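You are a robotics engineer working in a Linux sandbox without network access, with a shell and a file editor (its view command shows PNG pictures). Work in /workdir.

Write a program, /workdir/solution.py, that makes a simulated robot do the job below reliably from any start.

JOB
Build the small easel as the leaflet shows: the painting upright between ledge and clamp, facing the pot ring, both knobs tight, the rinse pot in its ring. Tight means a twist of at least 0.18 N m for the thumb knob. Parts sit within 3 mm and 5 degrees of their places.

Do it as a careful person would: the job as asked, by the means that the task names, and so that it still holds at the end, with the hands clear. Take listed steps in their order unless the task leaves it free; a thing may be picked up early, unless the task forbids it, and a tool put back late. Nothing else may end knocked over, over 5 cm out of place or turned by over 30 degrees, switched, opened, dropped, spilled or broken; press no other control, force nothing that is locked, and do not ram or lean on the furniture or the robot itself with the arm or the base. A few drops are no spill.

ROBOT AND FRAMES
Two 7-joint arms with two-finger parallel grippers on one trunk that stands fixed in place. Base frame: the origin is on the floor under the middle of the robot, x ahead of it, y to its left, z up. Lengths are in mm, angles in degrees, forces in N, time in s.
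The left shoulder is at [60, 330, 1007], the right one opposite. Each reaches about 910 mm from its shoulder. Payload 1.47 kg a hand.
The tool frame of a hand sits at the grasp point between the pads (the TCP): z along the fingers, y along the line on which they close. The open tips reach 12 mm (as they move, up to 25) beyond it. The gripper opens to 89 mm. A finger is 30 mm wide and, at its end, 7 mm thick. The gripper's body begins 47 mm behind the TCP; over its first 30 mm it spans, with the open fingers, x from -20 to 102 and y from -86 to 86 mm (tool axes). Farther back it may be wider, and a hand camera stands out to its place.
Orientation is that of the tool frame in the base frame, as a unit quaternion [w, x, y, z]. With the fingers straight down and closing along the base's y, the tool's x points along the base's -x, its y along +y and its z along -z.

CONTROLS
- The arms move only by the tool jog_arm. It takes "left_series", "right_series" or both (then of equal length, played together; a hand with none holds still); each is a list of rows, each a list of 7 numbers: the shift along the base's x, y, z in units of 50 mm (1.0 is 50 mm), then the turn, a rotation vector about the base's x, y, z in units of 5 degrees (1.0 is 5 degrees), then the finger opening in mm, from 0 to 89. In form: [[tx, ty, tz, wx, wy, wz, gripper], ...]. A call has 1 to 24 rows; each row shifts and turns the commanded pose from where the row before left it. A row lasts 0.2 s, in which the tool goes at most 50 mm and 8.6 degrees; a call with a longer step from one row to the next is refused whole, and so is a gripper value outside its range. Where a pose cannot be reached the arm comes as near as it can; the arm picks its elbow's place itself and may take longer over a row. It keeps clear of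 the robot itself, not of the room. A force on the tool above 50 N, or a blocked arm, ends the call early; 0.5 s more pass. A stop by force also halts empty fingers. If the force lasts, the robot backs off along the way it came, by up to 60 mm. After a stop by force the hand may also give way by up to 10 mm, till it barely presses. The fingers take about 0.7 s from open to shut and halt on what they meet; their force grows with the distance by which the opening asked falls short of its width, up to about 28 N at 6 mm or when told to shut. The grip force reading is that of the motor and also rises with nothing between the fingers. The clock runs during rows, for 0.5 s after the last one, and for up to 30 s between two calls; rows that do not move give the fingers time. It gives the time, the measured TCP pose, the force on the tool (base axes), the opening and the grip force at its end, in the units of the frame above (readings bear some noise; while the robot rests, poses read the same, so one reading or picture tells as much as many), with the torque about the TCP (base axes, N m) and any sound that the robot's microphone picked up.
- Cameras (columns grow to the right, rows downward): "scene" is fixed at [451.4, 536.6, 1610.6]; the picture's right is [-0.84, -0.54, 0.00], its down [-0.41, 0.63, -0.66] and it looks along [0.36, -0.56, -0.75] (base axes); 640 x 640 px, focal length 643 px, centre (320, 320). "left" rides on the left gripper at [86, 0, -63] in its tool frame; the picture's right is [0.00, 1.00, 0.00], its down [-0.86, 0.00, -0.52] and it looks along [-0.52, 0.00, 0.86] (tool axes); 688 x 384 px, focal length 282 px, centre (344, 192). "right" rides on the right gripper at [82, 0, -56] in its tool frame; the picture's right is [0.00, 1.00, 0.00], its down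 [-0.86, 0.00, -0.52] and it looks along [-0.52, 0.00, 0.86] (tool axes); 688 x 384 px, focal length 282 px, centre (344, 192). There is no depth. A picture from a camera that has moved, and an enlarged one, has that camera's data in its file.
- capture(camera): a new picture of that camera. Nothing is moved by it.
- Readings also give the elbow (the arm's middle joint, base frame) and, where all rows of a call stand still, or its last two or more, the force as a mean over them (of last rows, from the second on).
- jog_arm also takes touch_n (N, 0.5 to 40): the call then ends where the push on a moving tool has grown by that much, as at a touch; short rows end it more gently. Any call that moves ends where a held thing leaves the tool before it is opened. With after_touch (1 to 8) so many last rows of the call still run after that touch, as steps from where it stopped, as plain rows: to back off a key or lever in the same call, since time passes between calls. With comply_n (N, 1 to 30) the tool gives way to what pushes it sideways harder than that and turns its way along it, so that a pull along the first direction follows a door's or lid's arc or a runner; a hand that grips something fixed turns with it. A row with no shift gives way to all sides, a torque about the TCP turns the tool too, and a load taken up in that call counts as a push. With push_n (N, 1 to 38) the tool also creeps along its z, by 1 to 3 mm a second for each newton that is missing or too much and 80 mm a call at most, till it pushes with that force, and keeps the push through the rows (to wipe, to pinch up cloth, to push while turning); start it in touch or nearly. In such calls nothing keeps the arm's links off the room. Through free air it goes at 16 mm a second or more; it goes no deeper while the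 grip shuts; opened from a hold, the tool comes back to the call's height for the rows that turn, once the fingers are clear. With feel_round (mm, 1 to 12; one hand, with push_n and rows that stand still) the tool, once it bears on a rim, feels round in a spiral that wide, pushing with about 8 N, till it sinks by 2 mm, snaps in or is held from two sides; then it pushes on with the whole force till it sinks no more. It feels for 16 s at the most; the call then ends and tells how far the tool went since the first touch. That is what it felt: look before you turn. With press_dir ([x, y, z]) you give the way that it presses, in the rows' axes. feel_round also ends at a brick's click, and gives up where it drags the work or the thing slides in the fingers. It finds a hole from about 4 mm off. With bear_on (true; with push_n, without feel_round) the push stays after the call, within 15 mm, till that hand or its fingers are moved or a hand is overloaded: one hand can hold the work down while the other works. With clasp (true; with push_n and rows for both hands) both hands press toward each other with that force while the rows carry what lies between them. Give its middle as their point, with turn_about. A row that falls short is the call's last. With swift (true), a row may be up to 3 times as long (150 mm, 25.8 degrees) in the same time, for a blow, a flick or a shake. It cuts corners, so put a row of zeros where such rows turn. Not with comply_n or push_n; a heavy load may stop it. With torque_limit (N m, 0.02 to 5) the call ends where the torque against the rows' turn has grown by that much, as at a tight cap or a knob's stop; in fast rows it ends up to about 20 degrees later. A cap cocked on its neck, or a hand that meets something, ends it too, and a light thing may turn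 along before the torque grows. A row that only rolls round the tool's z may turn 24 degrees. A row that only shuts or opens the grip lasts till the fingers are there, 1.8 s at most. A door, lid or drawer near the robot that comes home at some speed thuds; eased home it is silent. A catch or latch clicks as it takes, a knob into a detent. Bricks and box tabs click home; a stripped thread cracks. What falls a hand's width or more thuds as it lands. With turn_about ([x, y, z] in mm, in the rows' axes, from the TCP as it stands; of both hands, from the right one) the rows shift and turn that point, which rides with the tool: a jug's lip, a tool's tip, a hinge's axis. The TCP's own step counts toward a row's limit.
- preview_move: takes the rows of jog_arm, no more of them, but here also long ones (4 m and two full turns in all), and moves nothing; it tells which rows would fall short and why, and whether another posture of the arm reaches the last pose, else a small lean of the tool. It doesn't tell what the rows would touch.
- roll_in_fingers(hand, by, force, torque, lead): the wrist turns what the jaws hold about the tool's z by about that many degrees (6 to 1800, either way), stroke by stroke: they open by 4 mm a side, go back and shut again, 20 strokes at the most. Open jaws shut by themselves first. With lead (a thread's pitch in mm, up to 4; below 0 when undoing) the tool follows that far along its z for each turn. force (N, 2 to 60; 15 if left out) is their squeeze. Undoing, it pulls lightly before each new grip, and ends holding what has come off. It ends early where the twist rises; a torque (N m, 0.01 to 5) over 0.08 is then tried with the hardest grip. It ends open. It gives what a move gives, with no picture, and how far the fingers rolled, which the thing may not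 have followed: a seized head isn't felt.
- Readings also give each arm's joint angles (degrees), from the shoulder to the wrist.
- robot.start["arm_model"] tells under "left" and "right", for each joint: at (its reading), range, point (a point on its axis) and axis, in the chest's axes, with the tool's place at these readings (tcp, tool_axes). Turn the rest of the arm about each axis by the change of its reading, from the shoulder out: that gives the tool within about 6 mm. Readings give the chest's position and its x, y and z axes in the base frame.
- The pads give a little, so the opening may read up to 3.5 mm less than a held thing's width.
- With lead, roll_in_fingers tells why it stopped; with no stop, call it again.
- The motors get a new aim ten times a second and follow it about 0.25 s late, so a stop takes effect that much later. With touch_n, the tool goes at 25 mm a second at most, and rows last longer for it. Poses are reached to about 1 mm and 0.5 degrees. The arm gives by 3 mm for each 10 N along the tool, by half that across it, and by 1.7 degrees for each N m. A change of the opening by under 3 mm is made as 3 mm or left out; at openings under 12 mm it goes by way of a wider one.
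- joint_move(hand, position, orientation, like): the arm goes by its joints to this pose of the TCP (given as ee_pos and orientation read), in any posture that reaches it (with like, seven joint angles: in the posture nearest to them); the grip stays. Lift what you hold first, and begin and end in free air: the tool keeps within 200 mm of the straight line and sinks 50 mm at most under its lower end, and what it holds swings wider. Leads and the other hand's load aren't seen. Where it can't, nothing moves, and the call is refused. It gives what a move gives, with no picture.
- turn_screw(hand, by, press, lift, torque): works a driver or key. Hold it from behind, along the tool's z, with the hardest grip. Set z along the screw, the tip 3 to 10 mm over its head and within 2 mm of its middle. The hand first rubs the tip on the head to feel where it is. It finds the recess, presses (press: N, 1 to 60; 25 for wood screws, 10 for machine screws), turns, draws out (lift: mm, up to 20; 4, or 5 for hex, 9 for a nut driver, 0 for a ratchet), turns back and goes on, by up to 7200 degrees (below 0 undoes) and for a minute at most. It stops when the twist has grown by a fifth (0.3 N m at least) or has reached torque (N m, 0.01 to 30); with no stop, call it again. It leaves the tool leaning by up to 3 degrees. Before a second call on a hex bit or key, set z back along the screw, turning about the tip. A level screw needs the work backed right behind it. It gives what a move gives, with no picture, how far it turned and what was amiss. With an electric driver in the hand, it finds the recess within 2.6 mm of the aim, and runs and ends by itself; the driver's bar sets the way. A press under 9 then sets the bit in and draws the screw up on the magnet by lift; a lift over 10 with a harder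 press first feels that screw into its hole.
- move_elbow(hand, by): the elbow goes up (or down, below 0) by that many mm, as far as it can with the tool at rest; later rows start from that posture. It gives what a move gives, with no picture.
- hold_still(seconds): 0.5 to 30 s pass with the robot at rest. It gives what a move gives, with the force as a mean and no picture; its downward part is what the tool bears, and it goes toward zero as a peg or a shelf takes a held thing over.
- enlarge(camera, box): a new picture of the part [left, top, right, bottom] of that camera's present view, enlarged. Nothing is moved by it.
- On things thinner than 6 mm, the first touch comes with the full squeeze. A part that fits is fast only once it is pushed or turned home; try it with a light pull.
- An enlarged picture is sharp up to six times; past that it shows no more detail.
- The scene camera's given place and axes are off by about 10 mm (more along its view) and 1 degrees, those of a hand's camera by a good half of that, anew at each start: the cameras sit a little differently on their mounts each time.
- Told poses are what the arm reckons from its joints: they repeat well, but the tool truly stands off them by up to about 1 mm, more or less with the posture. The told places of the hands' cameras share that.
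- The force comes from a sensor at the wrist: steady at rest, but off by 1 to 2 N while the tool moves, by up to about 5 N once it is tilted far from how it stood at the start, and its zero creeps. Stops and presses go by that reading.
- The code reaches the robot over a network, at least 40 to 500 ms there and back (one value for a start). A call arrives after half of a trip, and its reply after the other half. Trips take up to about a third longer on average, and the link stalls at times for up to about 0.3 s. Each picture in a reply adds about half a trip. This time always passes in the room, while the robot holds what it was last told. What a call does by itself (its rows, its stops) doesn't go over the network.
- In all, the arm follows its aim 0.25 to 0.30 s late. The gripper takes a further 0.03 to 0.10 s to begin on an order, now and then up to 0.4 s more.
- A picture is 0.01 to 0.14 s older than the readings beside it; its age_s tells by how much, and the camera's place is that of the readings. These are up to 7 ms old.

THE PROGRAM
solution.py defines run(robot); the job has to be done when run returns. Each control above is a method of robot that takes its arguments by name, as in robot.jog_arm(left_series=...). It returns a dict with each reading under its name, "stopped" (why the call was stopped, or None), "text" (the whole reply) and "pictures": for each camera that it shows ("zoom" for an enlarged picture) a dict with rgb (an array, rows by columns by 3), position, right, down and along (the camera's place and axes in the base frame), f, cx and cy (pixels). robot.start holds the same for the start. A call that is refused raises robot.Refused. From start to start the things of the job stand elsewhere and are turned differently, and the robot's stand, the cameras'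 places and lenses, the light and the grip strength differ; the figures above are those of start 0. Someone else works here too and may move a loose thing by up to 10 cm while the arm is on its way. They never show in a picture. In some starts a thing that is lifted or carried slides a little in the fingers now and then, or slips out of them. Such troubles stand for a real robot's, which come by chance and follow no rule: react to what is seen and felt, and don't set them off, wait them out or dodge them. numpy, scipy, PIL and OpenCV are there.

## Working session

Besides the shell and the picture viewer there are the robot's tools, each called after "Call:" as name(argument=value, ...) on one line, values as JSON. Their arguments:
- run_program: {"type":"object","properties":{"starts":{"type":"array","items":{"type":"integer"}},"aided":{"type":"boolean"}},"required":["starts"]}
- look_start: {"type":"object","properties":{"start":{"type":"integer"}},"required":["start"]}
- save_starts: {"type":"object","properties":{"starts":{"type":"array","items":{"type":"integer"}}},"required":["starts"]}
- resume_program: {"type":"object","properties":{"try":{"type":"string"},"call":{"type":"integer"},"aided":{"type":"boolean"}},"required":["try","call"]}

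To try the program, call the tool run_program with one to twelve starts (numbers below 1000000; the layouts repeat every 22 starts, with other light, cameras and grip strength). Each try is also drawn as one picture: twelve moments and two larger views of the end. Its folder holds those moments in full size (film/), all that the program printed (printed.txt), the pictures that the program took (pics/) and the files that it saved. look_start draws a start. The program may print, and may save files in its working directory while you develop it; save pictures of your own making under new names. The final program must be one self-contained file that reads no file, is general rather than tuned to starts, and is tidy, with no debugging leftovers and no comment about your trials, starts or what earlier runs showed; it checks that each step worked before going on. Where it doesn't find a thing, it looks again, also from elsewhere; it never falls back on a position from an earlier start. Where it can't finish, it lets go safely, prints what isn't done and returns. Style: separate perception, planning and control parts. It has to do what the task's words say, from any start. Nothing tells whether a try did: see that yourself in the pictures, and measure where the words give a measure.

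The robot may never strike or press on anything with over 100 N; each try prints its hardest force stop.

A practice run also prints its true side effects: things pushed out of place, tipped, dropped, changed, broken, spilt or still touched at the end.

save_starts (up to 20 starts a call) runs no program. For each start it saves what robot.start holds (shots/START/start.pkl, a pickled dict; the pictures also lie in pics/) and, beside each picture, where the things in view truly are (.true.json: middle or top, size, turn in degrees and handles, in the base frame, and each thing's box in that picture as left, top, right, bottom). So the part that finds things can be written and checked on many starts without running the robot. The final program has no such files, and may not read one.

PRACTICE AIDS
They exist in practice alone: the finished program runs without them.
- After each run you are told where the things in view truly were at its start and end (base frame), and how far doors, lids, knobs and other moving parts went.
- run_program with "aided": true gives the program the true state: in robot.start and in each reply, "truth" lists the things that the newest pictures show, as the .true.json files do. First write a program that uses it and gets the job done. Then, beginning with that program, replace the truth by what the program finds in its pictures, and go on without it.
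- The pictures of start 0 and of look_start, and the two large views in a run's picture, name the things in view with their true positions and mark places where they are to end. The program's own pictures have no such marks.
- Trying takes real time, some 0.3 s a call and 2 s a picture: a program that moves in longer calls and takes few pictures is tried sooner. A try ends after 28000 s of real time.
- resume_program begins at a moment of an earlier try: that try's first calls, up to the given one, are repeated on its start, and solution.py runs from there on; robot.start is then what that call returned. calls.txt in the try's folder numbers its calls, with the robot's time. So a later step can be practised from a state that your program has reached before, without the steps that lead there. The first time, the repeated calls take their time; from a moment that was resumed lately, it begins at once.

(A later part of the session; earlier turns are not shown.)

```bash
cd /workdir/dev; cat src/20_robot.py src/25_world.py src/30_perception.py
```

```text
# ======================================================================================
# Robot model: kinematics and the room that an arm takes up
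# ======================================================================================
HANDS = ("left", "right")
OTHER = dict(left="right", right="left")
JOINT_LOW = np.array([-175, -116, -175, -3, -175, -95, -175.])
JOINT_HIGH = np.array([175, 118, 175, 181, 175, 178, 175.])
EASY_LOW = np.array([-100, -60, -90, 40, -150, -70, -150.])      # postures that are preferred
EASY_HIGH = np.array([100, 85, 90, 145, 150, 105, 150.])
LINKS = np.array([[0, 0, 0], [0, 0, 293], [52.5, 0, 0], [-77.5, 0, 342.5], [0, 0, 0],
                  [-76, 0, 97], [0, 0, 149.8]])
TOOL_AXES = np.diag([-1., -1, 1])
FULL_GAP = 89.


def about(axis, radians):
    """Rotation matrices about the y (1) or z (2) axis."""
    i, j = (axis + 1) % 3, (axis + 2) % 3
    R = np.zeros(np.shape(radians) + (3, 3))
    R[..., i, i] = R[..., j, j] = np.cos(radians)
    R[..., j, i] = np.sin(radians)
    R[..., i, j] = -R[..., j, i]
    R[..., axis, axis] = 1
    return R


def finger_tip(gap):
    """How far the finger tips reach beyond the TCP at this opening."""
    return np.sqrt(55. ** 2 - (gap / 2 - 9) ** 2) - 30


def finger_boxes(gap):
    tip, y = finger_tip(gap), gap / 2
    return [box((-x, side * y0, z0), (x, side * y1, z1)) for side in (-1, 1)
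            for x, y0, y1, z0, z1 in ((16, y, y + 7, tip - 42, tip),
                                      (10, y + 7, y + 14, tip - 42, tip - 9),
                                      (16, y + 2, y + 24, -55, tip - 40),
                                      (8, y + 20, max(y + 44, 60), -85, tip - 50))]


class Arm:
    """One arm with its hand and camera: its model and its last known state."""

    def __init__(self, name, model, chest, lens):
        self.name = name
        self.shoulder = np.add(chest, model["point"][0])
        self.sense = np.sign(model["axis"][0][2])    # the arms are mirror images
        self.told_lens = lens       # camera pose in the tool frame, as told
        self.lens_error = np.eye(4)
        self.q = self.T = self.force = None
        self.gap = FULL_GAP
        self.held, self.in_hand = None, None    # a thing and its pose in the tool frame

    @property
    def lens(self):
        return self.told_lens @ self.lens_error

    def forward(self, q):
        """Tool poses, and the joints' points and frames, for joint angles (..., 7)."""
        q = np.radians(q)
        R, p = np.eye(3), np.broadcast_to(self.shoulder, q.shape[:-1] + (3,))
        points, frames = [], []
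        for j in range(7):
            R = R @ (about(1, q[..., j]) if j % 2 else about(2, self.sense * q[..., j]))
            points.append(p)
            frames.append(R)
            p = p + R @ LINKS[j]
        T = np.zeros(q.shape[:-1] + (4, 4))
        T[..., :3, :3], T[..., :3, 3], T[..., 3, 3] = R @ TOOL_AXES, p, 1
        return T, np.stack(points, -2), np.stack(frames, -3)

    def inverse(self, T):
        """Postures that reach the tool pose T, one set for each angle of the last joint."""
        q7 = np.radians(np.arange(-170, 171, 2.5))
        R6 = T[:3, :3] @ TOOL_AXES @ about(2, -self.sense * q7)
        reach = T[:3, 3] - R6 @ (LINKS[5] + LINKS[6]) - self.shoulder
        upper, fore = LINKS[1] + LINKS[2], LINKS[3]
        bend = ((reach ** 2).sum(1) - upper @ upper - fore @ fore) / (2 * norm(upper) * norm(fore))
        ok = np.abs(bend) < 1
        q7, R6, reach = q7[ok], R6[ok], reach[ok]
        q4 = np.arccos(bend[ok]) + np.arctan2(upper[0], upper[2]) - np.arctan2(fore[0], fore[2])
        in6 = np.einsum("nij,ni->nj", R6, reach)
        lean = (about(1, -q4) @ upper + fore)[:, 2] / np.hypot(in6[:, 0], in6[:, 2])
        found = []
        for wrist, shoulder in itertools.product((1, -1), repeat=2):
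            q6 = np.arctan2(-in6[:, 0], in6[:, 2]) + wrist * np.arccos(np.clip(lean, -1, 1))
            R5 = R6 @ about(1, -q6)
            in5 = np.einsum("nij,ni->nj", R5, reach)
            q5 = np.arctan2(in5[:, 1], -in5[:, 0])
            R3 = R5 @ about(2, -q5) @ about(1, -q4)
            q1 = np.arctan2(shoulder * R3[:, 1, 2], shoulder * R3[:, 0, 2])
            q2 = shoulder * np.arccos(np.clip(R3[:, 2, 2], -1, 1))
            q3 = np.arctan2(shoulder * R3[:, 2, 1], -shoulder * R3[:, 2, 0])
            s = self.sense
            q = np.degrees(np.stack([s * q1, q2, s * q3, q4, s * q5, q6, q7], 1))
            q[:, 5] = (q[:, 5] + 180) % 360 - 180
            found.append(q[(np.abs(lean) <= 1) & ((q > JOINT_LOW) & (q < JOINT_HIGH)).all(1)])
        return np.concatenate(found)

    def follow(self, q, goal, rounds=4):
        """Moves postures (n, 7) by the least change to a nearby pose; also tells which arrive."""
        for k in range(rounds + 1):
            T, points, frames = self.forward(q)
            D = goal[:3, :3] @ T[:, :3, :3].transpose(0, 2, 1)
            spin = (D - D.transpose(0, 2, 1))[:, (2, 0, 1), (1, 2, 0)] / 2
            error = np.c_[(goal[:3, 3] - T[:, :3, 3]) / 300, spin]
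            if k == rounds:
                return q, norm(error, axis=1) < .004
            axes = np.stack([frames[:, j, :, 1] if j % 2 else self.sense * frames[:, j, :, 2]
                             for j in range(7)], 1)
            J = np.concatenate([np.cross(axes, T[:, None, :3, 3] - points) / 300, axes], 2)
            gain = np.linalg.solve(J.transpose(0, 2, 1) @ J + 1e-3 * np.eye(6), error[..., None])
            q = q + np.degrees(J @ gain)[..., 0]

    def hand_balls(self, gap):
        """Balls (x, y, z, radius) that cover the hand, in the tool frame."""
        tip, y = finger_tip(gap), gap / 2
        balls = []
        for s in (-1, 1):
            balls += [(x, s * (y + 3.5), tip - z, 3.5)
                      for x in (-12.5, -4, 4, 12.5) for z in (3.5, 12, 22, 34)]
            balls += [(x, s * (y + 8), tip - z, 6) for x in (-5, 5) for z in (15, 26)]
            balls += [(0, s * (y + 14), tip - 46, 16), (0, s * (y + 28), tip - 62, 14),
                      (0, s * max(y + 30, 46), -68, 13), (0, s * 26, -70, 25),
                      (0, s * 20, -98, 31), (0, s * 12, -130, 39), (0, s * 12, -168, 42)]
            balls += [(13 * s, v, -57, 10) for v in (-40, -20, 0, 20, 40)]
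            balls += [(-42, 7 * s, z, 14) for z in (-94, -112)]
        camera = apply(self.lens, (0, 0, -20))
        balls += [(*camera, 22), (0, 0, -205, 46), (0, 0, -240, 52)]
        balls += [(*(camera + t * (np.array([35, 0, -125]) - camera)), 9) for t in (.4, .6, .8)]
        return np.array(balls, float)

    def link_balls(self, q):
        """Balls (..., n, 4) that cover the arm from the shoulder to the wrist."""
        _, points, frames = self.forward(q)
        spots = [(1, (0, 0, z), 70) for z in (0, 100, 200)] + [(3, (0, 0, 0), 75)]
        spots += [(3, (-77.5, 0, z), 58) for z in (60, 130, 200, 270)]
        spots += [(5, (0, y, 0), 55) for y in (-25, 25)] + [(5, (-45, 0, 10), 52)]
        joint, offset, radius = (np.array(column) for column in zip(*spots))
        centres = points[..., joint, :] + (frames[..., joint, :, :] @ offset[..., None])[..., 0]
        return np.concatenate([centres, np.broadcast_to(radius[:, None], centres.shape[:-1] + (1,))],
                              -1)

    def load_balls(self):
        """The hand and what it holds, in the tool frame."""
        hand = self.hand_balls(self.gap)
        return np.vstack([hand, carried(self.in_hand, self.held.shape.balls)]) if self.held else hand

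    def balls(self):
        """The arm, its hand and what it holds, where they now are."""
        return np.vstack([self.link_balls(self.q), carried(self.T, self.load_balls())])


class World:
    """What the program believes about the arms, the table and the things on it."""

    def __init__(self, arms):
        self.arms = arms
        self.things = []
        self.table_edge = 480.
        self.lens_errors = {camera: np.eye(4) for camera in HANDS + ("scene",)}
        self.table_colours = {}

    def all(self, kind):
        return [thing for thing in self.things if thing.kind == kind]

    def one(self, kind):
        return self.all(kind)[0]

    def boxes(self, without=()):
        """Boxes round all that a hand has to keep off."""
        held = [arm.held for arm in self.arms.values()]
        table = box((self.table_edge - 15, -1000, TABLE_Z - 300), (1500, 1000, TABLE_Z))
        trunk = box((-250, -420, 0), (150, 420, 980))
        bounds = [box((-250, -1000, 0), (1500, -670, 2000)), box((400, 650, 0), (1500, 1000, 1100))]
        return [table, trunk] + bounds + [b for thing in self.things
                                          if thing not in without and thing not in held
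                                          for b in thing.boxes()]

    def solids(self, without=()):
        """Boxes that can hide a thing from a camera."""
        return [(thing.T @ B, half) for thing in self.things if thing not in without
                for B, half in thing.shape.solids]

    def robot_screens(self, camera):
        """Boxes and balls for the parts of the robot that can block a camera's view."""
        boxes, balls = [], []
        for arm in self.arms.values():
            boxes += [(arm.T @ B, half + 1) for B, half in finger_boxes(arm.gap)]
            body = arm.hand_balls(arm.gap)
            body = body[(body[:, 2] < -50) & ((body[:, 0] < 30) | (arm.name != camera))]
            balls += [carried(arm.T, body), arm.link_balls(arm.q)]
        return boxes, np.vstack(balls)


# ======================================================================================
# Perception: part models are matched to the edges and colours in the pictures
# ======================================================================================
class Freedom:
    """An unknown small shift and turn, with the size that each of its six parts may have."""

    def __init__(self, *sizes):
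        self.sizes, self.x = np.maximum(sizes, 1e-3), np.zeros(6)


class Posed:
    """A pose that rides on freedoms; each acts in the axes of the frame given with it."""

    def __init__(self, T, *links):
        self.first, self.links = T, list(links)

    @property
    def T(self):
        T = self.first
        for freedom, F in self.links:
            T = F @ twist(freedom.x) @ inv(F) @ T
        return T


class Model(Posed):
    """A thing whose pose is being fitted."""

    def __init__(self, thing, *links):
        super().__init__(thing.T, *links)
        self.thing, self.shape = thing, thing.shape


def on_table(thing, shift_size, turn_size):
    """A model that may slide and turn on the table."""
    return Model(thing, (Freedom(shift_size, shift_size, .3, .2, .2, turn_size), pose(thing.middle)))


def camera_pose(picture):
    u, _, vt = np.linalg.svd(np.array([picture["right"], picture["down"], picture["along"]]).T)
    return pose(picture["position"], u @ vt)


class View(Posed):
    """A picture, its camera's pose, and what of the robot was in the way."""

    def __init__(self, picture, camera, world):
        self.camera, self.told = camera, camera_pose(picture)
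        super().__init__(self.told @ world.lens_errors[camera])
        self.rgb = np.asarray(picture["rgb"], np.float32)
        self.size = np.array(self.rgb.shape[1::-1])
        self.f, self.centre = picture["f"], np.array([picture["cx"], picture["cy"]]) - .5
        self.image = cv2.GaussianBlur(np.sqrt(self.rgb + 8), (0, 0), .8)
        self.boxes, self.balls = world.robot_screens(camera)
        self.table_colour = world.table_colours.get(camera)
        self.depth = max(self.told[2, 3] - TABLE_Z, 200)    # of what is looked at
        self.maps = {}

    def project(self, points):
        """Pixels of points in the base frame, and their depths."""
        T = self.T
        local = (points - T[:3, 3]) @ T[:3, :3]
        depth = np.maximum(local[..., 2], 1.)
        return local[..., :2] / depth[..., None] * self.f + self.centre, depth

    def shows(self, points, border=3):
        pixels, depth = self.project(points)
        return (depth > 20) & ((pixels > border) & (pixels < self.size - 1 - border)).all(-1)

    def read(self, maps, layer, pixels):
        u, v = np.moveaxis(np.clip(pixels + .5, 0, self.size - 1).astype(int), -1, 0)
        return maps[layer, v, u]

    def measure_table(self):
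        """The table's colour in this picture, or None if it shows too little of it."""
        points = np.mgrid[500:900:8, -550:450:8, TABLE_Z:TABLE_Z + 1].reshape(3, -1).T
        points = points[self.shows(points)]
        points = points[~hidden(points, self.T[:3, 3], self.boxes, self.balls)]
        if len(points) < 900:
            return None
        colours = self.read(self.rgb[None], 0, self.project(points)[0])
        level = colours.sum(1)
        return np.median(colours[level > np.percentile(level, 25)], 0)

    def tints(self):
        ratio = np.log((cv2.GaussianBlur(self.rgb, (0, 0), 1.2) / self.table_colour) + .06) - .06
        return ratio @ np.array([[1 / 3, 1, 0], [1 / 3, -1, -1], [1 / 3, 0, 1]], np.float32)

    def paint_maps(self):
        """For each paint, how well each pixel goes with it."""
        if "paint" not in self.maps:
            tints = self.tints()
            misfit = np.array([(((tints - mean) / spread) ** 2).sum(-1)
                               for mean, spread in PAINTS.values()], np.float32)
            likely = (1 + misfit / 6) ** -3
            likely /= likely[:-1].max(0) + .01
            self.maps["paint"] = np.minimum(likely, 1).astype(np.float16)
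        return self.maps["paint"]

    def edge_maps(self, slack):
        """For eight directions, how strong (0 to 255) an edge lies within `slack` of each pixel."""
        if "edges" not in self.maps:
            gx, gy = (cv2.Sobel(self.image, cv2.CV_32F, k, 1 - k, scale=1 / 8) for k in (1, 0))
            xx, xy, yy = (gx * gx).sum(-1), (gx * gy).sum(-1), (gy * gy).sum(-1)
            strength = np.clip((np.sqrt(xx + yy) - .06) / .25, 0, 1)
            across = np.arctan2(2 * xy, xx - yy)
            self.maps["edges"] = [(255 * strength * np.maximum(0, -np.cos(across - k * np.pi / 4)) ** 2)
                                  .astype(np.uint8) for k in range(8)]
        slack = min((1, 2, 3, 5, 8, 13), key=lambda size: abs(size - slack))
        if slack not in self.maps:
            disc = cv2.getStructuringElement(cv2.MORPH_ELLIPSE, (slack // 2 * 2 + 1,) * 2)
            self.maps[slack] = np.array([cv2.GaussianBlur(cv2.dilate(m, disc), (0, 0), slack / 2)
                                         for m in self.maps["edges"]])
        return self.maps[slack]

    def is_free(self, pixels):
        """Which pixels lie in the picture and are not taken up by the robot."""
        if "free" not in self.maps:
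            v, u = np.mgrid[2:self.size[1]:4, 2:self.size[0]:4]
            rays = np.c_[(np.c_[u.ravel(), v.ravel()] - self.centre) / self.f, np.ones(u.size)]
            T = self.T
            far = T[:3, 3] + unit(rays) @ T[:3, :3].T * self.depth
            free = ~hidden(far, T[:3, 3], self.boxes, self.balls).reshape(u.shape)
            free = cv2.erode(free.astype(np.uint8), np.ones((3, 3), np.uint8))
            free = cv2.resize(free, tuple(self.size), interpolation=cv2.INTER_NEAREST) > 0
            self.maps["free"] = np.pad(free[2:-2, 2:-2], 2)[None]
        return self.read(self.maps["free"], 0, pixels)


def outline(edges, T, eye):
    """Edge samples for poses (..., 4, 4): their points and tangents, and which face the eye."""
    R = np.swapaxes(T[..., :3, :3], -1, -2)
    to_eye = unit(((eye - T[..., None, :3, 3]) @ T[..., :3, :3]) - edges[:, :3])
    facing = np.maximum((edges[:, 6:9] * to_eye).sum(-1), (edges[:, 9:12] * to_eye).sum(-1)) > .12
    points = edges[:, :3] + edges[:, 12:] * unit(to_eye[..., (1, 0, 2)] * [-1, 1, 0])
    return points @ R + T[..., None, :3, 3], edges[:, 3:6] @ R, facing | (edges[:, 12] != 0)


def solids_of(shape, T):
    return [(T @ B, half) for B, half in shape.solids]


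def in_sight(view, shape, T, screens):
    """Which edge samples of a shape at the pose T the view shows."""
    eye = view.T[:3, 3]
    points, _, seen = outline(shape.edges, T, eye)
    seen &= view.shows(points)
    seen[seen] = ~hidden(points[seen], eye, view.boxes + screens + solids_of(shape, T), view.balls)
    return seen


def find_edges(view, points, tangents, reach):
    """Looks across each sample for an edge within `reach` mm.

    Gives the direction looked in, how many pixels off the edge lies, and how clear it is.
    """
    pixels, depth = view.project(points)
    along = unit(view.project(points + tangents)[0] - pixels)
    across = along[:, ::-1] * [-1, 1]
    span = np.clip(reach * view.f / depth, 2, 40)[:, None]
    steps = np.arange(-int(span.max()) - 2, int(span.max()) + 2.1, .5)
    profile = 0
    for k in (-2, 0, 2):
        at = pixels[:, None] + across[:, None] * steps[:, None] + k * along[:, None]
        profile += cv2.remap(view.image, at.astype(np.float32), None, cv2.INTER_LINEAR,
                             borderMode=cv2.BORDER_REPLICATE) / 3
    slope, steps = norm(profile[:, 2:] - profile[:, :-2], axis=2), steps[1:-1]
    inner = slope[:, 1:-1]
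    peaks = (inner >= slope[:, :-2]) & (inner > slope[:, 2:]) & (np.abs(steps[1:-1]) <= span)
    merit = peaks * np.minimum(inner, 1.2) * np.exp(-.85 * (steps[1:-1] / span) ** 2)
    k, row = merit.argmax(1) + 1, np.arange(len(points))
    a, b, c = slope[row, k - 1], slope[row, k], slope[row, k + 1]
    off = steps[k] + np.clip(.25 * (a - c) / np.minimum(a - 2 * b + c, -1e-6), -.5, .5)
    return across, off, np.clip((b - .12) / .3, 0, 1) * (merit.max(1) > 0)


def fit(views, models, screens=(), reaches=(4, 2.5, 1.5, 1, .8)):
    """Adjusts the freedoms of views and models till the models' edges lie on the pictures' edges.

    Each model gets `seen`, the number of its samples in sight, and `support`, the share of them
    that have an edge; each freedom gets `doubt`, what is left of its sizes.
    """
    freedoms = list({id(f): f for item in [*views, *models] for f, _ in item.links}.values())
    column = {id(f): slice(6 * k, 6 * k + 6) for k, f in enumerate(freedoms)}
    stiffness = np.concatenate([f.sizes for f in freedoms]) ** -2.
    for reach in reaches:
        poses, rows = [model.T for model in models], []
        for model, T in zip(models, poses):
            others = list(screens) + [b for m, P in zip(models, poses) if m is not model
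                                      for b in solids_of(m.shape, P)]
            model.seen = model.support = 0
            for view in views:
                seen, C = in_sight(view, model.shape, T, others), view.T
                if not seen.any():
                    continue
                points, tangents, _ = outline(model.shape.edges[seen], T, C[:3, 3])
                across, off, clear = find_edges(view, points, tangents, reach)
                pixels, depth = view.project(points)
                pull = np.c_[across, -(across * (pixels - view.centre)).sum(1) / view.f] @ C[:3, :3].T
                scale = depth / view.f      # mm to a pixel
                J = np.zeros((len(points), len(stiffness)))
                for sign, links in ((1, model.links), (-1, view.links)):
                    for freedom, F in links:
                        lever = np.radians(np.cross(points - F[:3, 3], pull))
                        J[:, column[id(freedom)]] += sign * np.c_[pull @ F[:3, :3], lever @ F[:3, :3]]
                noise = np.hypot(.25, .4 * scale)
                rows.append(np.c_[J, off * scale, clear, noise])
                model.seen += len(points)
                model.support += (clear * (np.abs(off * scale) < 2.2 * noise)).sum()
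            model.support /= max(model.seen, 1)
        if not rows:
            rows = [np.ones((1, len(stiffness) + 3)) * np.r_[0 * stiffness, 0, 0, 1]]
        rows = np.concatenate(rows)
        J, (off, clear, noise) = rows[:, :-3], rows[:, -3:].T
        x, step = np.concatenate([f.x for f in freedoms]), np.zeros(len(stiffness))
        for _ in range(6):
            width = np.maximum(noise, reach / 4)
            weight = clear / (1 + ((off - J @ step) / width) ** 2) / (6 * noise ** 2)
            information = J.T @ (J * weight[:, None]) + np.diag(stiffness)
            step = np.linalg.solve(information, J.T @ (weight * off) - stiffness * x)
        doubt = np.sqrt(np.diag(np.linalg.inv(information)))
        for freedom in freedoms:
            freedom.x = freedom.x + step[column[id(freedom)]]
            freedom.doubt = doubt[column[id(freedom)]]
```

```bash
cd /workdir/dev; cat src/32_search.py src/50_control.py
```

```text
def some(rows, most):
    picks = np.linspace(0, len(rows) - 1, min(most, len(rows))).round().astype(int)
    return rows[picks] if isinstance(rows, np.ndarray) else [rows[k] for k in picks]


def paint_match(views, shape, poses, most=40):
    """For poses (n, 4, 4), how well the colours of the shape's lit faces agree with the pictures."""
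    skin = shape.skin
    lit = ((skin[:, 3:6] @ poses[0, 2, :3] > .4)
           | np.isin(skin[:, 6], [list(PAINTS).index(paint) for paint in UPRIGHT_PAINTS]))
    skin, R = some(skin[lit], most), poses[:, :3, :3].transpose(0, 2, 1)
    points, normals = skin[:, :3] @ R + poses[:, None, :3, 3], skin[:, 3:6] @ R
    total, count = np.full(len(poses), .3), np.ones(len(poses))
    for view in views if len(skin) else []:
        pixels = view.project(points)[0]
        seen = view.is_free(pixels) & (((view.T[:3, 3] - points) * normals).sum(-1) > 0)
        total += (view.read(view.paint_maps(), skin[:, 6].astype(int), pixels) * seen).sum(1)
        count += seen.sum(1)
    return total / count


def edge_match(views, samples, poses, slack):
    """For poses (n, 4, 4), how well each view's edge samples lie on edges, to `slack` mm."""
    total, count = np.zeros(len(poses)), np.zeros(len(poses))
    for view, edges in zip(views, samples):
        if len(edges):
            points, tangents, facing = outline(edges, poses, view.T[:3, 3])
            pixels, depth = view.project(points)
            along = view.project(points + tangents)[0] - pixels
            layer = np.round(np.arctan2(along[..., 1], along[..., 0]) * 8 / np.pi).astype(int) % 8
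            seen = facing & view.is_free(pixels)
            maps = view.edge_maps(slack * view.f / np.median(depth[:, 0]))
            total += (view.read(maps, layer, pixels) * seen).sum(1) / 255
            count += seen.sum(1)
    return total / (count + .08 * max(map(len, samples)) + 1)


def jittered(poses, axes, pivot, sizes, n, chance):
    """Each pose and n - 1 others near it, shifted along the axes and turned about its pivot."""
    x = chance.normal(size=(len(poses), n, 6)) * sizes
    x[:, 0] = 0
    x, poses = x.reshape(-1, 6), np.repeat(poses, n, 0)
    spot = poses[:, :3, :3] @ pivot + poses[:, :3, 3] + x[:, :3] @ axes.T
    spin = Rotation.from_rotvec(np.radians(x[:, 3:]) @ axes.T).as_matrix()
    poses[:, :3, :3] = spin @ poses[:, :3, :3]
    poses[:, :3, 3] = spot - poses[:, :3, :3] @ pivot
    return poses


def best_apart(poses, scores, pivot, most, distance):
    """The numbers of the best poses that are not alike."""
    order = np.argsort(-scores)[:40 * most]
    marks = np.c_[poses[order, :3, :3] @ pivot + poses[order, :3, 3],
                  poses[order, :3, :3].reshape(-1, 9) * 25]
    kept, left = [], np.ones(len(order), bool)
    while left.any() and len(kept) < most:
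        k = left.argmax()
        kept.append(order[k])
        left &= norm(marks - marks[k], axis=1) > distance
    return kept


def climb(score, poses, axes, pivot, sizes, slack, tries):
    """Improves each of the poses by ever smaller chance steps; gives them with their scores."""
    chance = np.random.default_rng(1)
    for share in (1, .65, .4, .25, .15):
        near = jittered(poses, axes, pivot, np.multiply(sizes, share), tries, chance)
        scores = score(near, max(slack * share, .8)).reshape(len(poses), tries)
        poses = near[scores.argmax(1) + tries * np.arange(len(poses))]
    return poses, scores.max(1)


def candidates(views, shape, rest, spots, most, height=TABLE_Z):
    """The likeliest poses, best first, of a shape that lies in one way on one of the spots."""
    upright = abs(rest[2, 2]) > .99
    period = 360 / (sum(S[2, 2] > 0 for S in shape.same) if upright else 1)
    step = np.clip(900 / shape.radius, 7.5, 22.5)
    turns = np.array([turn(Z, yaw) @ rest for yaw in np.arange(0, period - 1, step)])
    poses = moved(turns[None], np.c_[spots, np.full(len(spots), height)][:, None]).reshape(-1, 4, 4)
    upward = shape.edges[(shape.edges[:, 6:9] + shape.edges[:, 9:12]) @ rest[2, :3] > -1.5]

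    def score(poses, slack, n=90):
        edges = edge_match(views, [some(upward, n)] * len(views), poses, slack)
        return edges * (.15 + paint_match(views, shape, poses, n // 3))

    poses = poses[np.argsort(-paint_match(views, shape, poses, 9))[:max(len(poses) // 7, 3000)]]
    scores = score(poses, 7, 44)
    poses = poses[best_apart(poses, scores, shape.middle, 10 * most, 14)]
    poses, scores = climb(score, poses, np.eye(3), shape.middle, (5, 5, 0, 0, 0, step / 2), 5, 14)
    return poses[best_apart(poses, scores, shape.middle, most, 12)]


Find = namedtuple("Find", "weight quality thing")     # quality: 0 to 1; weight grows with what is seen


def finds(views, kind, spots, screens=(), rests=1, most=4, height=TABLE_Z):
    """Where a part may lie on the table, best first."""
    shape, found = SHAPES[kind], []
    for k, rest in enumerate(shape.rests[:rests] if len(spots) else []):
        for T in candidates(some(views, 4), shape, rest, spots, most, height):
            model = on_table(Thing(kind, T), 4, 4)
            fit(views, [model], screens, (3, 2, 1.2))
            paint = paint_match(views, shape, model.T[None])[0]
            quality = model.support * min(1, .3 + .85 * paint) * model.seen / (model.seen + 8)
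            quality -= .04 * bool(k)
            found.append(Find((quality - .3) * model.seen / len(shape.edges), quality,
                              Thing(kind, model.T)))
    return sorted(found, key=lambda find: -find.weight)


def grid(lo, hi, step=9.):
    return np.mgrid[lo[0]:hi[0]:step, lo[1]:hi[1]:step].reshape(2, -1).T


def overlap(a, b):
    """Whether two things would take up the same room."""
    return min(clearance(carried(a.T, a.shape.balls), b.boxes()),
               clearance(carried(b.T, b.shape.balls), a.boxes())) < -4


def open_spots(views, kind, spots, boxes, height):
    """The spots on which no known thing lies, and which the colours do not rule out for the part."""
    shape = SHAPES[kind]
    tops = np.c_[spots, np.full(len(spots), height + shape.rests[0][2, 3] + shape.middle[2])]
    if boxes:
        tops = tops[box_distances(tops, boxes).min(1) > 0]
    return tops[:, :2]


def search(views, kinds, spots, known, rests=1, height=TABLE_Z):
    """Finds parts of these kinds (a kind is named once for each) that lie beside the known things."""
    boxes = [b for thing in known for b in thing.boxes()]
    screens = [b for thing in known for b in solids_of(thing.shape, thing.T)]
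    wanted, options, found = list(kinds), [], []
    for kind in set(kinds):
        level = height + STAND_FOOT * (kind == "painting" and rests == 1)
        options += finds(views, kind, open_spots(views, kind, spots, boxes, level), screens, rests,
                         3 + 2 * kinds.count(kind), level)
    for find in sorted(options, key=lambda find: -find.weight):
        if (find.thing.kind in wanted and find.quality > .45
                and not any(overlap(find.thing, other) for other in known + found)):
            wanted.remove(find.thing.kind)
            found.append(find.thing)
            find.thing.quality = find.quality
    return found


def find_table_edge(views):
    """How far ahead the table begins, where that is farthest."""
    x, y = np.mgrid[380:620:3., -400:201:20.]
    points = np.stack([x, y, np.full(x.shape, TABLE_Z)], -1)
    total, count = np.zeros(x.shape), np.full(x.shape, .1)
    for view in views:
        pixels = view.project(points)[0]
        seen = view.is_free(pixels)
        total += view.read(view.paint_maps(), list(PAINTS).index("table"), pixels) * seen
        count += seen
    wood = (total / count).mean(1)
    return x[8 + np.argmax([wood[k:k + 8].mean() - wood[k - 8:k].mean() for k in range(8, len(x) - 8)]), 0]


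def wobble(view):
    """Lets a view stand a little off its told pose, as a hand's pose does."""
    size = .1 if view.camera == "scene" else 1
    return Freedom(*[.6 * size] * 3, *[.06 * size] * 3), view.first


def fit_lenses(world, views, models, reaches, offsets=None):
    """Fits the models together with how each camera sits on its mount.

    `offsets` are first guesses of how far off each view is, as moves in the base frame.
    """
    lenses = {camera: Freedom(10, 10, 20, 1.2, 1.2, 1.2) for camera in world.lens_errors}
    for view, offset in zip(views, offsets or [np.eye(4)] * len(views)):
        view.first = view.told @ world.lens_errors[view.camera]
        view.links = [(lenses[view.camera], view.first), wobble(view)]
        view.links[1][0].x = step_between(np.eye(4), inv(view.first) @ offset @ view.first)
    fit(views, models, reaches=reaches)
    for camera, lens in lenses.items():
        world.lens_errors[camera] = world.lens_errors[camera] @ twist(lens.x)
    for hand, arm in world.arms.items():
        arm.lens_error = world.lens_errors[hand]
    for view in views:
        view.first, view.links = view.T, []
    for model in models:
        model.thing.T = model.T


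def find_base(view):
    """The base as one view alone shows it, or None."""
    base = finds([view], "base", grid((540, -330), (900, 160), 12), most=2)[0].thing
    model = Model(base, (Freedom(20, 20, 20, 2, 2, 2), pose(base.middle)))
    fit([view], [model], reaches=(8, 6, 4, 3, 2, 1.5, 1))
    return Thing("base", model.T) if model.support > .62 and model.seen > 120 else None


def calibrate(world, views):
    """Finds the base, and from it how the cameras sit; None if the views do not agree on it."""
    found = [(view, find_base(view)) for view in views]
    found = [(view, base) for view, base in found if base]
    if any(sum(view.camera == hand for view, _ in found) < 2 for hand in HANDS):
        return None
    middles = np.array([base.middle for _, base in found])
    typical = found[norm(middles - np.median(middles, 0), axis=1).argmin()][1].T
    base = Thing("base", shift(*typical[:2, 3], TABLE_Z) @ turn(Z, yaw_of(typical[:, 0])))
    found = [(view, own) for view, own in found if apart(own.T, base.T)[1] < 8]
    model = on_table(base, 20, 4)
    fit_lenses(world, [view for view, _ in found], [model], (1.5, 1.5, 1, 1),
               [base.T @ inv(own.T) for _, own in found])
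    for view in views:
        view.first = view.told @ world.lens_errors[view.camera]
    return base if model.support > .6 else None


# ======================================================================================
# Control
# ======================================================================================
def tool_pose(reply, hand):
    w, x, y, z = reply[hand + "_orientation"]
    return pose(reply[hand + "_ee_pos"], Rotation.from_quat([x, y, z, w]).as_matrix())


class Control:
    """Sends orders to the robot and keeps the world's arms up to date."""

    def __init__(self, robot):
        self.robot, start = robot, robot.start
        self.world = World({
            hand: Arm(hand, start["arm_model"][hand], start["chest position"],
                      inv(tool_pose(start, hand)) @ camera_pose(start["pictures"][hand]))
            for hand in HANDS})
        self.planner = Planner(self.world)
        self.asked_gap = dict.fromkeys(HANDS, FULL_GAP)
        self.note(start)

    def note(self, reply):
        for hand, arm in self.world.arms.items():
            if hand + "_ee_pos" in reply:
                arm.T, arm.q = tool_pose(reply, hand), np.array(reply[hand + "_joint angles"])
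                arm.gap = float(np.clip(reply[hand + "_finger_gap"], 0, FULL_GAP))
                arm.force = np.array(reply[hand + "_wrist_force"])
                if arm.held:
                    arm.held.T = arm.T @ arm.in_hand

    def call(self, name, **arguments):
        try:
            reply = getattr(self.robot, name)(**arguments)
        except self.robot.Refused as refusal:
            raise Trouble(f"{name} refused: {refusal}") from None
        self.note(reply)
        return reply

    def go(self, arm, goal):
        """Moves an arm through free air to a posture."""
        if np.abs(goal - arm.q).max() > 1:
            for q in self.planner.way(arm, goal):
                self.swing(arm, q)

    def swing(self, arm, q):
        T = arm.forward(q)[0]
        x, y, z, w = Rotation.from_matrix(T[:3, :3]).as_quat()
        reply = self.call("joint_move", hand=arm.name, position=T[:3, 3].tolist(),
                          orientation=[w, x, y, z], like=q.tolist())
        if reply["stopped"]:
            raise Trouble(f"the {arm.name} arm was stopped: {reply['stopped']}")

    def rows(self, arm, rows, **options):
        """Plays rows of (shift, turn, opening); tells why they were cut short, if they were."""
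        for k in range(0, len(rows), 24):
            series = (np.array(rows[k:k + 24]) / [50, 50, 50, 5, 5, 5, 1]).tolist()
            reply = self.call("jog_arm", **{arm.name + "_series": series}, **options)
            if reply["stopped"]:
                return reply["stopped"]
        return None

    def glide(self, arm, *poses, pace=20., gap=None, **options):
        """Moves the tool along straight lines through the poses, `pace` mm to a row."""
        if gap is not None:
            self.asked_gap[arm.name] = float(np.clip(gap, 0, FULL_GAP))
        rows = []
        for A, B in zip((arm.T,) + poses, poses):
            step = step_between(A, B)
            n = int(max(norm(step[:3]) / pace, norm(step[3:]) / min(pace / 2, 7))) + 1
            rows += [np.r_[step / n, self.asked_gap[arm.name]]] * n
        return self.rows(arm, rows, **options)

    def grip(self, arm, gap):
        self.asked_gap[arm.name] = float(np.clip(gap, 0, FULL_GAP))
        self.rows(arm, [np.r_[np.zeros(6), self.asked_gap[arm.name]]])
```

```bash
cd /workdir/dev; cat src/40_planning.py src/45_ways.py
```

```text
# ======================================================================================
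# Planning: grasps, postures and free ways
# ======================================================================================
Grasp = namedtuple("Grasp", "T width cost")             # T: the tool in the part's frame
Route = namedtuple("Route", "poses postures out cost")  # in to a seat, then out by the shift `out`
Move = namedtuple("Move", "arm grasp seat pick place cost")
OPEN_TO_PICK, OPEN_TO_LEAVE = 22., 14.      # the fingers open this much beyond a part's width
LIFT = 55.


class Seat:
    """A pose that a part has or is to get, and the way into it as shifts from that pose."""

    def __init__(self, T, way=None, straight=False):
        self.T, self.on_table = T, way is None
        self.way = [Z * LIFT] if way is None else way
        self.straight = straight    # the tool has to point along the part's axis

    def turned(self, S):
        return Seat(self.T @ S, None if self.on_table else self.way, self.straight)

    def shifts(self, spacing=45.):
        return spread(self.way + [np.zeros(3)], spacing)


def spread(points, spacing):
    """Points along a broken line, its corners included."""
    return np.array([points[0]] + [a + (b - a) * t for a, b in zip(points, points[1:]) for t in
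                                   np.linspace(0, 1, int(norm(b - a) / spacing) + 2)[1:]])


def padded(balls):
    """Balls with a margin that grows with their size: the fingers are known best."""
    return balls + np.clip(balls[..., 3:] * .3, 1.5, 12) * [0, 0, 0, 1]


def strain(q):
    """How awkward postures are."""
    beyond = np.maximum(0, np.maximum(EASY_LOW - q, q - EASY_HIGH))
    return ((beyond / 13) ** 2).sum(-1) + (q[..., 2] / 90) ** 2 + (q[..., 4] / 200) ** 2


def stretch_cost(arm, T):
    """A quick guess at the strain of tool poses, from the wrist's distance alone."""
    axis = T[..., :3, 2]
    v = arm.shoulder - T[..., :3, 3] + (LINKS[5, 2] + LINKS[6, 2]) * axis
    far = np.hypot((v * axis).sum(-1), norm(np.cross(v, axis), axis=-1) + LINKS[5, 0])
    cost = (np.maximum(far - 600, 0) / 25) ** 2 + (np.maximum(330 - far, 0) / 40) ** 2
    return np.where(far < 646, cost, np.inf)


def grasps_of(shape, arm, grips=None):
    """The ways to hold a part, rated by how much of the pads bears and how far from its middle."""
    grasps = []
    for axis, width, points in grips or shape.grips:
        tip = finger_tip(width)
        around = frame((0, 0, 0), Z if abs(axis[2]) < .9 else X, axis)
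        aims = [around[:3, :3] @ heading(angle) for angle in np.arange(0, 360, 7.5)]
        T = np.array([frame((0, 0, 0), side * axis, aim) for aim in aims for side in (-1, 1)])
        T = np.concatenate([moved(T, point - (tip - depth) * T[:, :3, 2])
                            for point in points for depth in (-11, -8, -4, 0, 4, 8, 13)])
        pads = np.array([(x, 0, tip - z, 0) for x in np.arange(-14, 15, 2)
                         for z in np.arange(1, 32, 2)], float)
        spots = carried(T, pads)[..., :3]
        bears = box_distances(spots, shape.boxes).min(-1) < 0
        count = np.maximum(bears.sum(1), 1)
        lever = norm((spots * bears[..., None]).sum(1) / count[:, None] - shape.middle, axis=1)
        aside = (pads[:, 0] * bears).sum(1) / count
        cost = (1 + (lever / 70) ** 2) * 100 / count + (aside / 8) ** 2
        body = arm.hand_balls(width)
        free = clearance(carried(T, padded(body[body[:, 2] < tip - 45])), shape.boxes) > 0
        grasps += [Grasp(T[k], width, cost[k]) for k in np.flatnonzero(free & (count >= 28))]
    return grasps


class Planner:
    """Works out where the arms can go in the world as it is believed to be."""

    def __init__(self, world):
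        self.world = world
        self.known_grasps = {}
        self.chance = np.random.default_rng(0)

    def grasps(self, thing):
        if thing.kind not in self.known_grasps:
            self.known_grasps[thing.kind] = grasps_of(thing.shape, self.world.arms["left"])
        return self.known_grasps[thing.kind]

    def ways_out(self, seat, T):
        """Shifts by which open hands at the poses T might leave a seat."""
        up = np.broadcast_to(unit(seat.way[-1]), T[..., :3, 2].shape)
        if seat.on_table:
            return [up * LIFT]
        back = -T[..., :3, 2]
        aside = back - up * (back * up).sum(-1, keepdims=True)
        return [back * 60, unit(unit(aside) + .5 * up) * 65]

    def rate_hands(self, arm, thing, seat, grasps):
        """For each grasp, a guess at the cost of the hand at a seat, and its best way out."""
        others = self.world.boxes(without=[thing])
        everything = others + thing.boxes(seat.T)
        T = seat.T @ np.array([grasp.T for grasp in grasps])
        widths = np.array([grasp.width for grasp in grasps])
        shifts = seat.shifts(25.)
        cost = stretch_cost(arm, moved(T[:, None], shifts[[0, -1]])).max(1)
        cost[T[:, 2, 2] > .3] = np.inf
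        if seat.straight:
            cost[T[:, :3, 2] @ seat.T[:3, 2] > -.999] = np.inf
        outs = np.zeros((len(T), 3))
        for width in set(widths):
            shut = padded(arm.hand_balls(width))
            opened = padded(arm.hand_balls(width + (OPEN_TO_PICK if seat.on_table else OPEN_TO_LEAVE)))
            left = np.flatnonzero(np.isfinite(cost) & (widths == width))
            room = np.full(len(T), 99.)
            for balls, v, boxes in [(shut, shifts[-1], others), (opened, shifts[-1], everything)] + [
                    (shut, v, others) for v in shifts[:-1]]:
                if len(left):
                    room[left] = np.minimum(room[left], clearance(carried(moved(T[left], v), balls), boxes))
                    cost[left[room[left] < 0]] = np.inf
                    left = left[room[left] >= 0]
            best = np.full(len(left), -np.inf)
            for out in self.ways_out(seat, T[left]) if len(left) else []:
                gaps = [clearance(carried(moved(T[left], out * t), opened), everything)
                        for t in (.2, .45, .7, 1)]
                usable = (np.min(gaps, 0) >= 0) & np.isfinite(stretch_cost(arm, moved(T[left], out)))
                better = usable & (gaps[-1] > best)
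                best[better], outs[left[better]] = gaps[-1][better], out[better]
            cost[left] += np.where(best > 4, .5 / (1 + room[left]), np.inf)
        return cost, outs

    def chain(self, arm, poses, near=None, start=None):
        """The best postures along tool poses, and their cost; None where there are none."""
        def worth(q):
            return strain(q) + (0 if near is None else (np.abs(q - near).max(-1) / 160) ** 2)
        q = arm.inverse(poses[0]) if start is None else np.array([start])
        q = q[np.argsort(worth(q))[:60:5]]
        if not len(q):
            return None
        chains, fine = [], np.ones(len(q), bool)
        for T in poses:
            q, arrived = arm.follow(q, T)
            fine &= arrived & ((q > JOINT_LOW + 4) & (q < JOINT_HIGH - 4)).all(1) & (q[:, 3] > 27)
            if not fine.any():
                return None
            chains.append(q)
        chains = np.stack(chains, 1)[fine]
        room = clearance(padded(arm.link_balls(chains))[..., 3:, :], self.world.boxes()).min(1)
        cost = worth(chains[:, 0]) / 2 + strain(chains).max(1) / 2 + 8 / (4 + np.maximum(room, 0))
        cost[(room < 0) | (chains[:, 0, 3] > 150) | (chains[:, 0, 5] > 120)] = np.inf
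        return (chains[cost.argmin()], cost.min()) if np.isfinite(cost.min()) else None

    def route(self, arm, seat, G, out, near=None, start=None):
        """The postures for going into a seat, with the tool at G in the part's frame, and out."""
        poses = moved(seat.T @ G, np.vstack([seat.shifts(), out / 2, out]))
        found = self.chain(arm, poses, near, start)
        return found and Route(poses, found[0], out, found[1])

    def options(self, thing, seat, arms=None):
        """Every (cost, arm, grasp number, seat, way out) that suits the hand at a seat."""
        grasps, found = self.grasps(thing), []
        for arm in arms or self.world.arms.values():
            cost, outs = self.rate_hands(arm, thing, seat, grasps)
            found += [(cost[k] + grasps[k].cost, arm, k, outs[k]) for k in np.flatnonzero(np.isfinite(cost))]
        return sorted(found, key=lambda option: option[0])

    def direct_move(self, thing, seat, origin=None, arms=None, enough=8):
        """The best way to bring a part into a seat with one grasp, or None."""
        grasps, origin = self.grasps(thing), Seat(thing.T if origin is None else origin)
        pairs = []
        for arm in arms or self.world.arms.values():
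            picks = self.options(thing, origin, [arm])[:400]
            for S in thing.shape.same if picks else []:
                goal = seat.turned(S)
                if goal.T[:3, 2] @ seat.T[:3, 2] < 0 and thing.kind not in ("spacer", "rail"):
                    continue
                cost, outs = self.rate_hands(arm, thing, goal, [grasps[p[2]] for p in picks])
                pairs += [(picks[k][0] + cost[k], arm, grasps[picks[k][2]], goal, picks[k][3], outs[k])
                          for k in np.flatnonzero(np.isfinite(cost))]
        moves, tried = [], []
        for guess, arm, grasp, goal, up, out in sorted(pairs, key=lambda pair: pair[0]):
            ends = np.r_[(origin.T @ grasp.T)[:3, :3].ravel(), (goal.T @ grasp.T)[:3, :3].ravel(),
                         grasp.T[:3, 3] / 150, arm.sense]
            if tried and norm(np.array(tried) - ends, axis=1).min() < .2:
                continue
            tried.append(ends)
            pick = self.route(arm, origin, grasp.T, up)
            place = pick and self.route(arm, goal, grasp.T, out, near=pick.postures[-1])
            if place:
                moves.append(Move(arm, grasp, goal, pick, place, guess + pick.cost + place.cost))
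            if len(moves) >= enough or len(tried) >= 60:
                break
        return min(moves, key=lambda move: move.cost, default=None)

    def room(self, arm, q):
        """The least gap that an arm and its load have in the postures q (n, 7)."""
        hand = carried(arm.forward(q)[0], arm.load_balls())
        balls = np.concatenate([arm.link_balls(q)[:, 3:], hand], 1)
        other = self.world.arms[OTHER[arm.name]].balls()
        return np.minimum(clearance(balls, self.world.boxes()),
                          gap_between(balls[:, balls[0, :, 3] > 7], other[other[:, 3] > 7]) - 15)

    def via_postures(self, arm, ends, extra):
        """Postures to pass through: above and behind both ends, and some chosen by chance."""
        found = []
        for q in ends:
            T = arm.forward(q)[0]
            inward = unit((arm.shoulder - T[:3, 3]) * [1, 1, 0])
            for v in (Z, Z + inward, inward + Z / 3, -T[:3, 2]):
                at = np.array([q])
                for distance in (40, 80, 130, 190, 260):
                    at, arrived = arm.follow(at, moved(T, unit(v) * distance))
                    if not arrived[0]:
                        break
                    found.append(at[0])
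        mix = self.chance.uniform(0, 1, (extra, 1)) + self.chance.normal(0, .25, (extra, 7))
        found += list(ends[0] + (ends[1] - ends[0]) * mix + self.chance.normal(0, 16, (extra, 7))
                      + [0, -8, 0, 0, 0, 0, 0])
        q = np.array(found)
        q = q[((q > JOINT_LOW + 5) & (q < JOINT_HIGH - 5)).all(1) & (q[:, 5] < 118)
              & (q[:, 3] > 32) & (q[:, 3] < 150)]
        return q[self.room(arm, q) > 15]

    def leg_cost(self, arm, a, b, margin):
        """What a straight move in the joints costs beyond its length; infinite if it is not free."""
        t = np.linspace(0, 1, int(np.abs(b - a).max() / 1.5) + 3)[:, None]
        q = a + (b - a) * t
        T = arm.forward(q)[0]
        p, room = T[:, :3, 3], self.room(arm, q)
        wanted = np.minimum(margin, np.minimum(room[0] - 2 + .15 * norm(p - p[0], axis=1),
                                               room[-1] - 2 + .15 * norm(p - p[-1], axis=1)))
        if ((room < wanted).any() or p[:, 2].min() < min(p[0, 2], p[-1, 2]) - 40
                or norm(p - p[0] - (p[-1] - p[0]) * t, axis=1).max() > 180):
            return np.inf
        cost = 2 * max(0, 30 - np.percentile(room, 30))
        if arm.held:    # should it slip, it is to land on the table, and from no great height
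            load = (T @ arm.in_hand @ np.r_[arm.held.shape.middle, 1])[:, :3]
            cost += 2 * max(0, self.world.table_edge + 35 - load[:, 0].min())
            cost += .3 * max(0, load[:, 2].max() - max(load[0, 2], load[-1, 2]))
        return cost

    def way(self, arm, goal):
        """Postures that lead from where the arm is to the goal by free straight moves."""
        for extra, margin in ((40, 22), (120, 18), (260, 12)):
            q = np.vstack([arm.q, goal, self.via_postures(arm, [arm.q, goal], extra)])
            weights = 45 + norm((q[:, None] - q) * [1, 1, .8, .8, .5, .5, .3], axis=-1)
            checked = np.eye(len(q), dtype=bool)
            while checked.sum() < 900:
                before = dijkstra(np.where(np.isfinite(weights), weights, 0), indices=0,
                                  return_predecessors=True)[1]
                if before[1] < 0:
                    break
                nodes = [1]
                while nodes[0]:
                    nodes.insert(0, before[nodes[0]])
                legs = [(i, j) for i, j in zip(nodes, nodes[1:]) if not checked[i, j]]
                if not legs:
                    return q[nodes[1:]]
                for i, j in legs:
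                    weights[i, j] = weights[j, i] = weights[i, j] + self.leg_cost(arm, q[i], q[j], margin)
                    checked[i, j] = checked[j, i] = True
        raise Trouble(f"no free way for the {arm.name} arm")

    def aiming(self, arm, target, toward, distance, roll=0., dip=20.):
        """The tool pose whose camera sees the target from that side, `dip` off the tool's axis."""
        z = -unit(toward)
        up = Z if abs(z[2]) < .97 else unit((target - arm.shoulder) * [1, 1, 0])
        R = (frame((0, 0, 0), np.cross(z, up), z) @ turn(Z, roll) @ turn(Y, dip))[:3, :3]
        return pose(target - z * distance - R @ arm.lens[:3, 3], R)

    def posture_at(self, arm, T, room=25.):
        """A posture for the tool pose T that is clear of everything, with its cost; or None."""
        if not np.isfinite(stretch_cost(arm, T)):
            return None
        found = self.chain(arm, [T], near=arm.q)
        return (found[0][0], found[1]) if found and self.room(arm, found[0])[0] > room else None

    def route_balls(self, arm, route, gap=FULL_GAP):
        """Balls that cover an arm all along a route."""
        balls = np.concatenate([arm.link_balls(route.postures),
                                carried(route.poses, arm.hand_balls(gap))], 1).reshape(-1, 4)
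        return balls[balls[:, 3] > 7]

    def lookout(self, arm, target, worth, distances=(300,), avoid=None, elevations=(20, 35, 50, 70)):
        """The best posture from which the arm's camera sees the target.

        `worth` rates a camera pose; the arm keeps off the balls `avoid`.
        """
        poses = np.array([self.aiming(arm, target, heading(azimuth) + Z * np.tan(np.radians(elevation)),
                                      distance, roll, dip)
                          for azimuth in range(0, 360, 20) for elevation in elevations
                          for distance in distances
                          for roll, dip in ((0, 25), (-50, 25), (50, 25), (0, 10))])
        cost, hand = stretch_cost(arm, poses), arm.load_balls()
        poses, cost = poses[cost < 2], cost[cost < 2]
        balls = carried(poses, hand[hand[:, 3] > 7])
        free = clearance(balls, self.world.boxes()) > 40
        if avoid is not None:
            free &= gap_between(balls, avoid) > 45
        rated = sorted(((c / 2 - worth(T @ arm.lens), k) for k, (T, c) in enumerate(zip(poses, cost))
                        if free[k]))
        best = (np.inf, None)
        for guess, k in rated[:60]:
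            if guess > best[0] - .2:
                break
            found = self.chain(arm, [poses[k]], near=arm.q)
            if found and guess + found[1] / 2 < best[0]:
                links = arm.link_balls(found[0][0])
                if avoid is None or gap_between(links, avoid) > 35:
                    best = (guess + found[1] / 2, found[0][0])
        return best[1]

    def working_places(self, base):
        """Free places for the base, best first, from which both arms reach all along the masts."""
        others = [thing for thing in self.world.things if thing is not base]
        boxes = [b for thing in others for b in thing.boxes()]
        handles = np.array([np.r_[thing.middle, 8 if thing.shape.radius > 60 else 20]
                            for thing in others if not thing.mounted])
        rim = apply(shift(z=8), [(x, y, 0) for x in np.linspace(-120, 120, 25) for y in (-92, 92)]
                    + [(x, y, 0) for x in (-120, -60, 0, 60, 120) for y in np.linspace(-92, 92, 19)])
        rated = []
        for x, y, yaw in itertools.product(range(585, 636, 10), range(-140, -39, 8), range(0, 31, 5)):
            T = shift(x, y, TABLE_Z) @ turn(Z, yaw)
            edge = apply(T, rim)
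            room = box_distances(edge, boxes).min()
            elbow_room = (box_distances(handles[:, :3], base.boxes(T)).min(1) - handles[:, 3]).min()
            overhang = self.world.table_edge - edge[:, 0].min()
            cost = (((x - 600) / 15) ** 2 + ((y + 75) / 25) ** 2 + ((yaw - 23) / 8) ** 2
                    + (max(0, 16 - room) / 4) ** 2 + (max(0, 36 - elbow_room) / 5) ** 2
                    + (max(0, overhang - 10) / 8) ** 2)
            if room > 6:
                rated.append((cost, T))
        return [T for _, T in sorted(rated, key=lambda place: place[0])]
```

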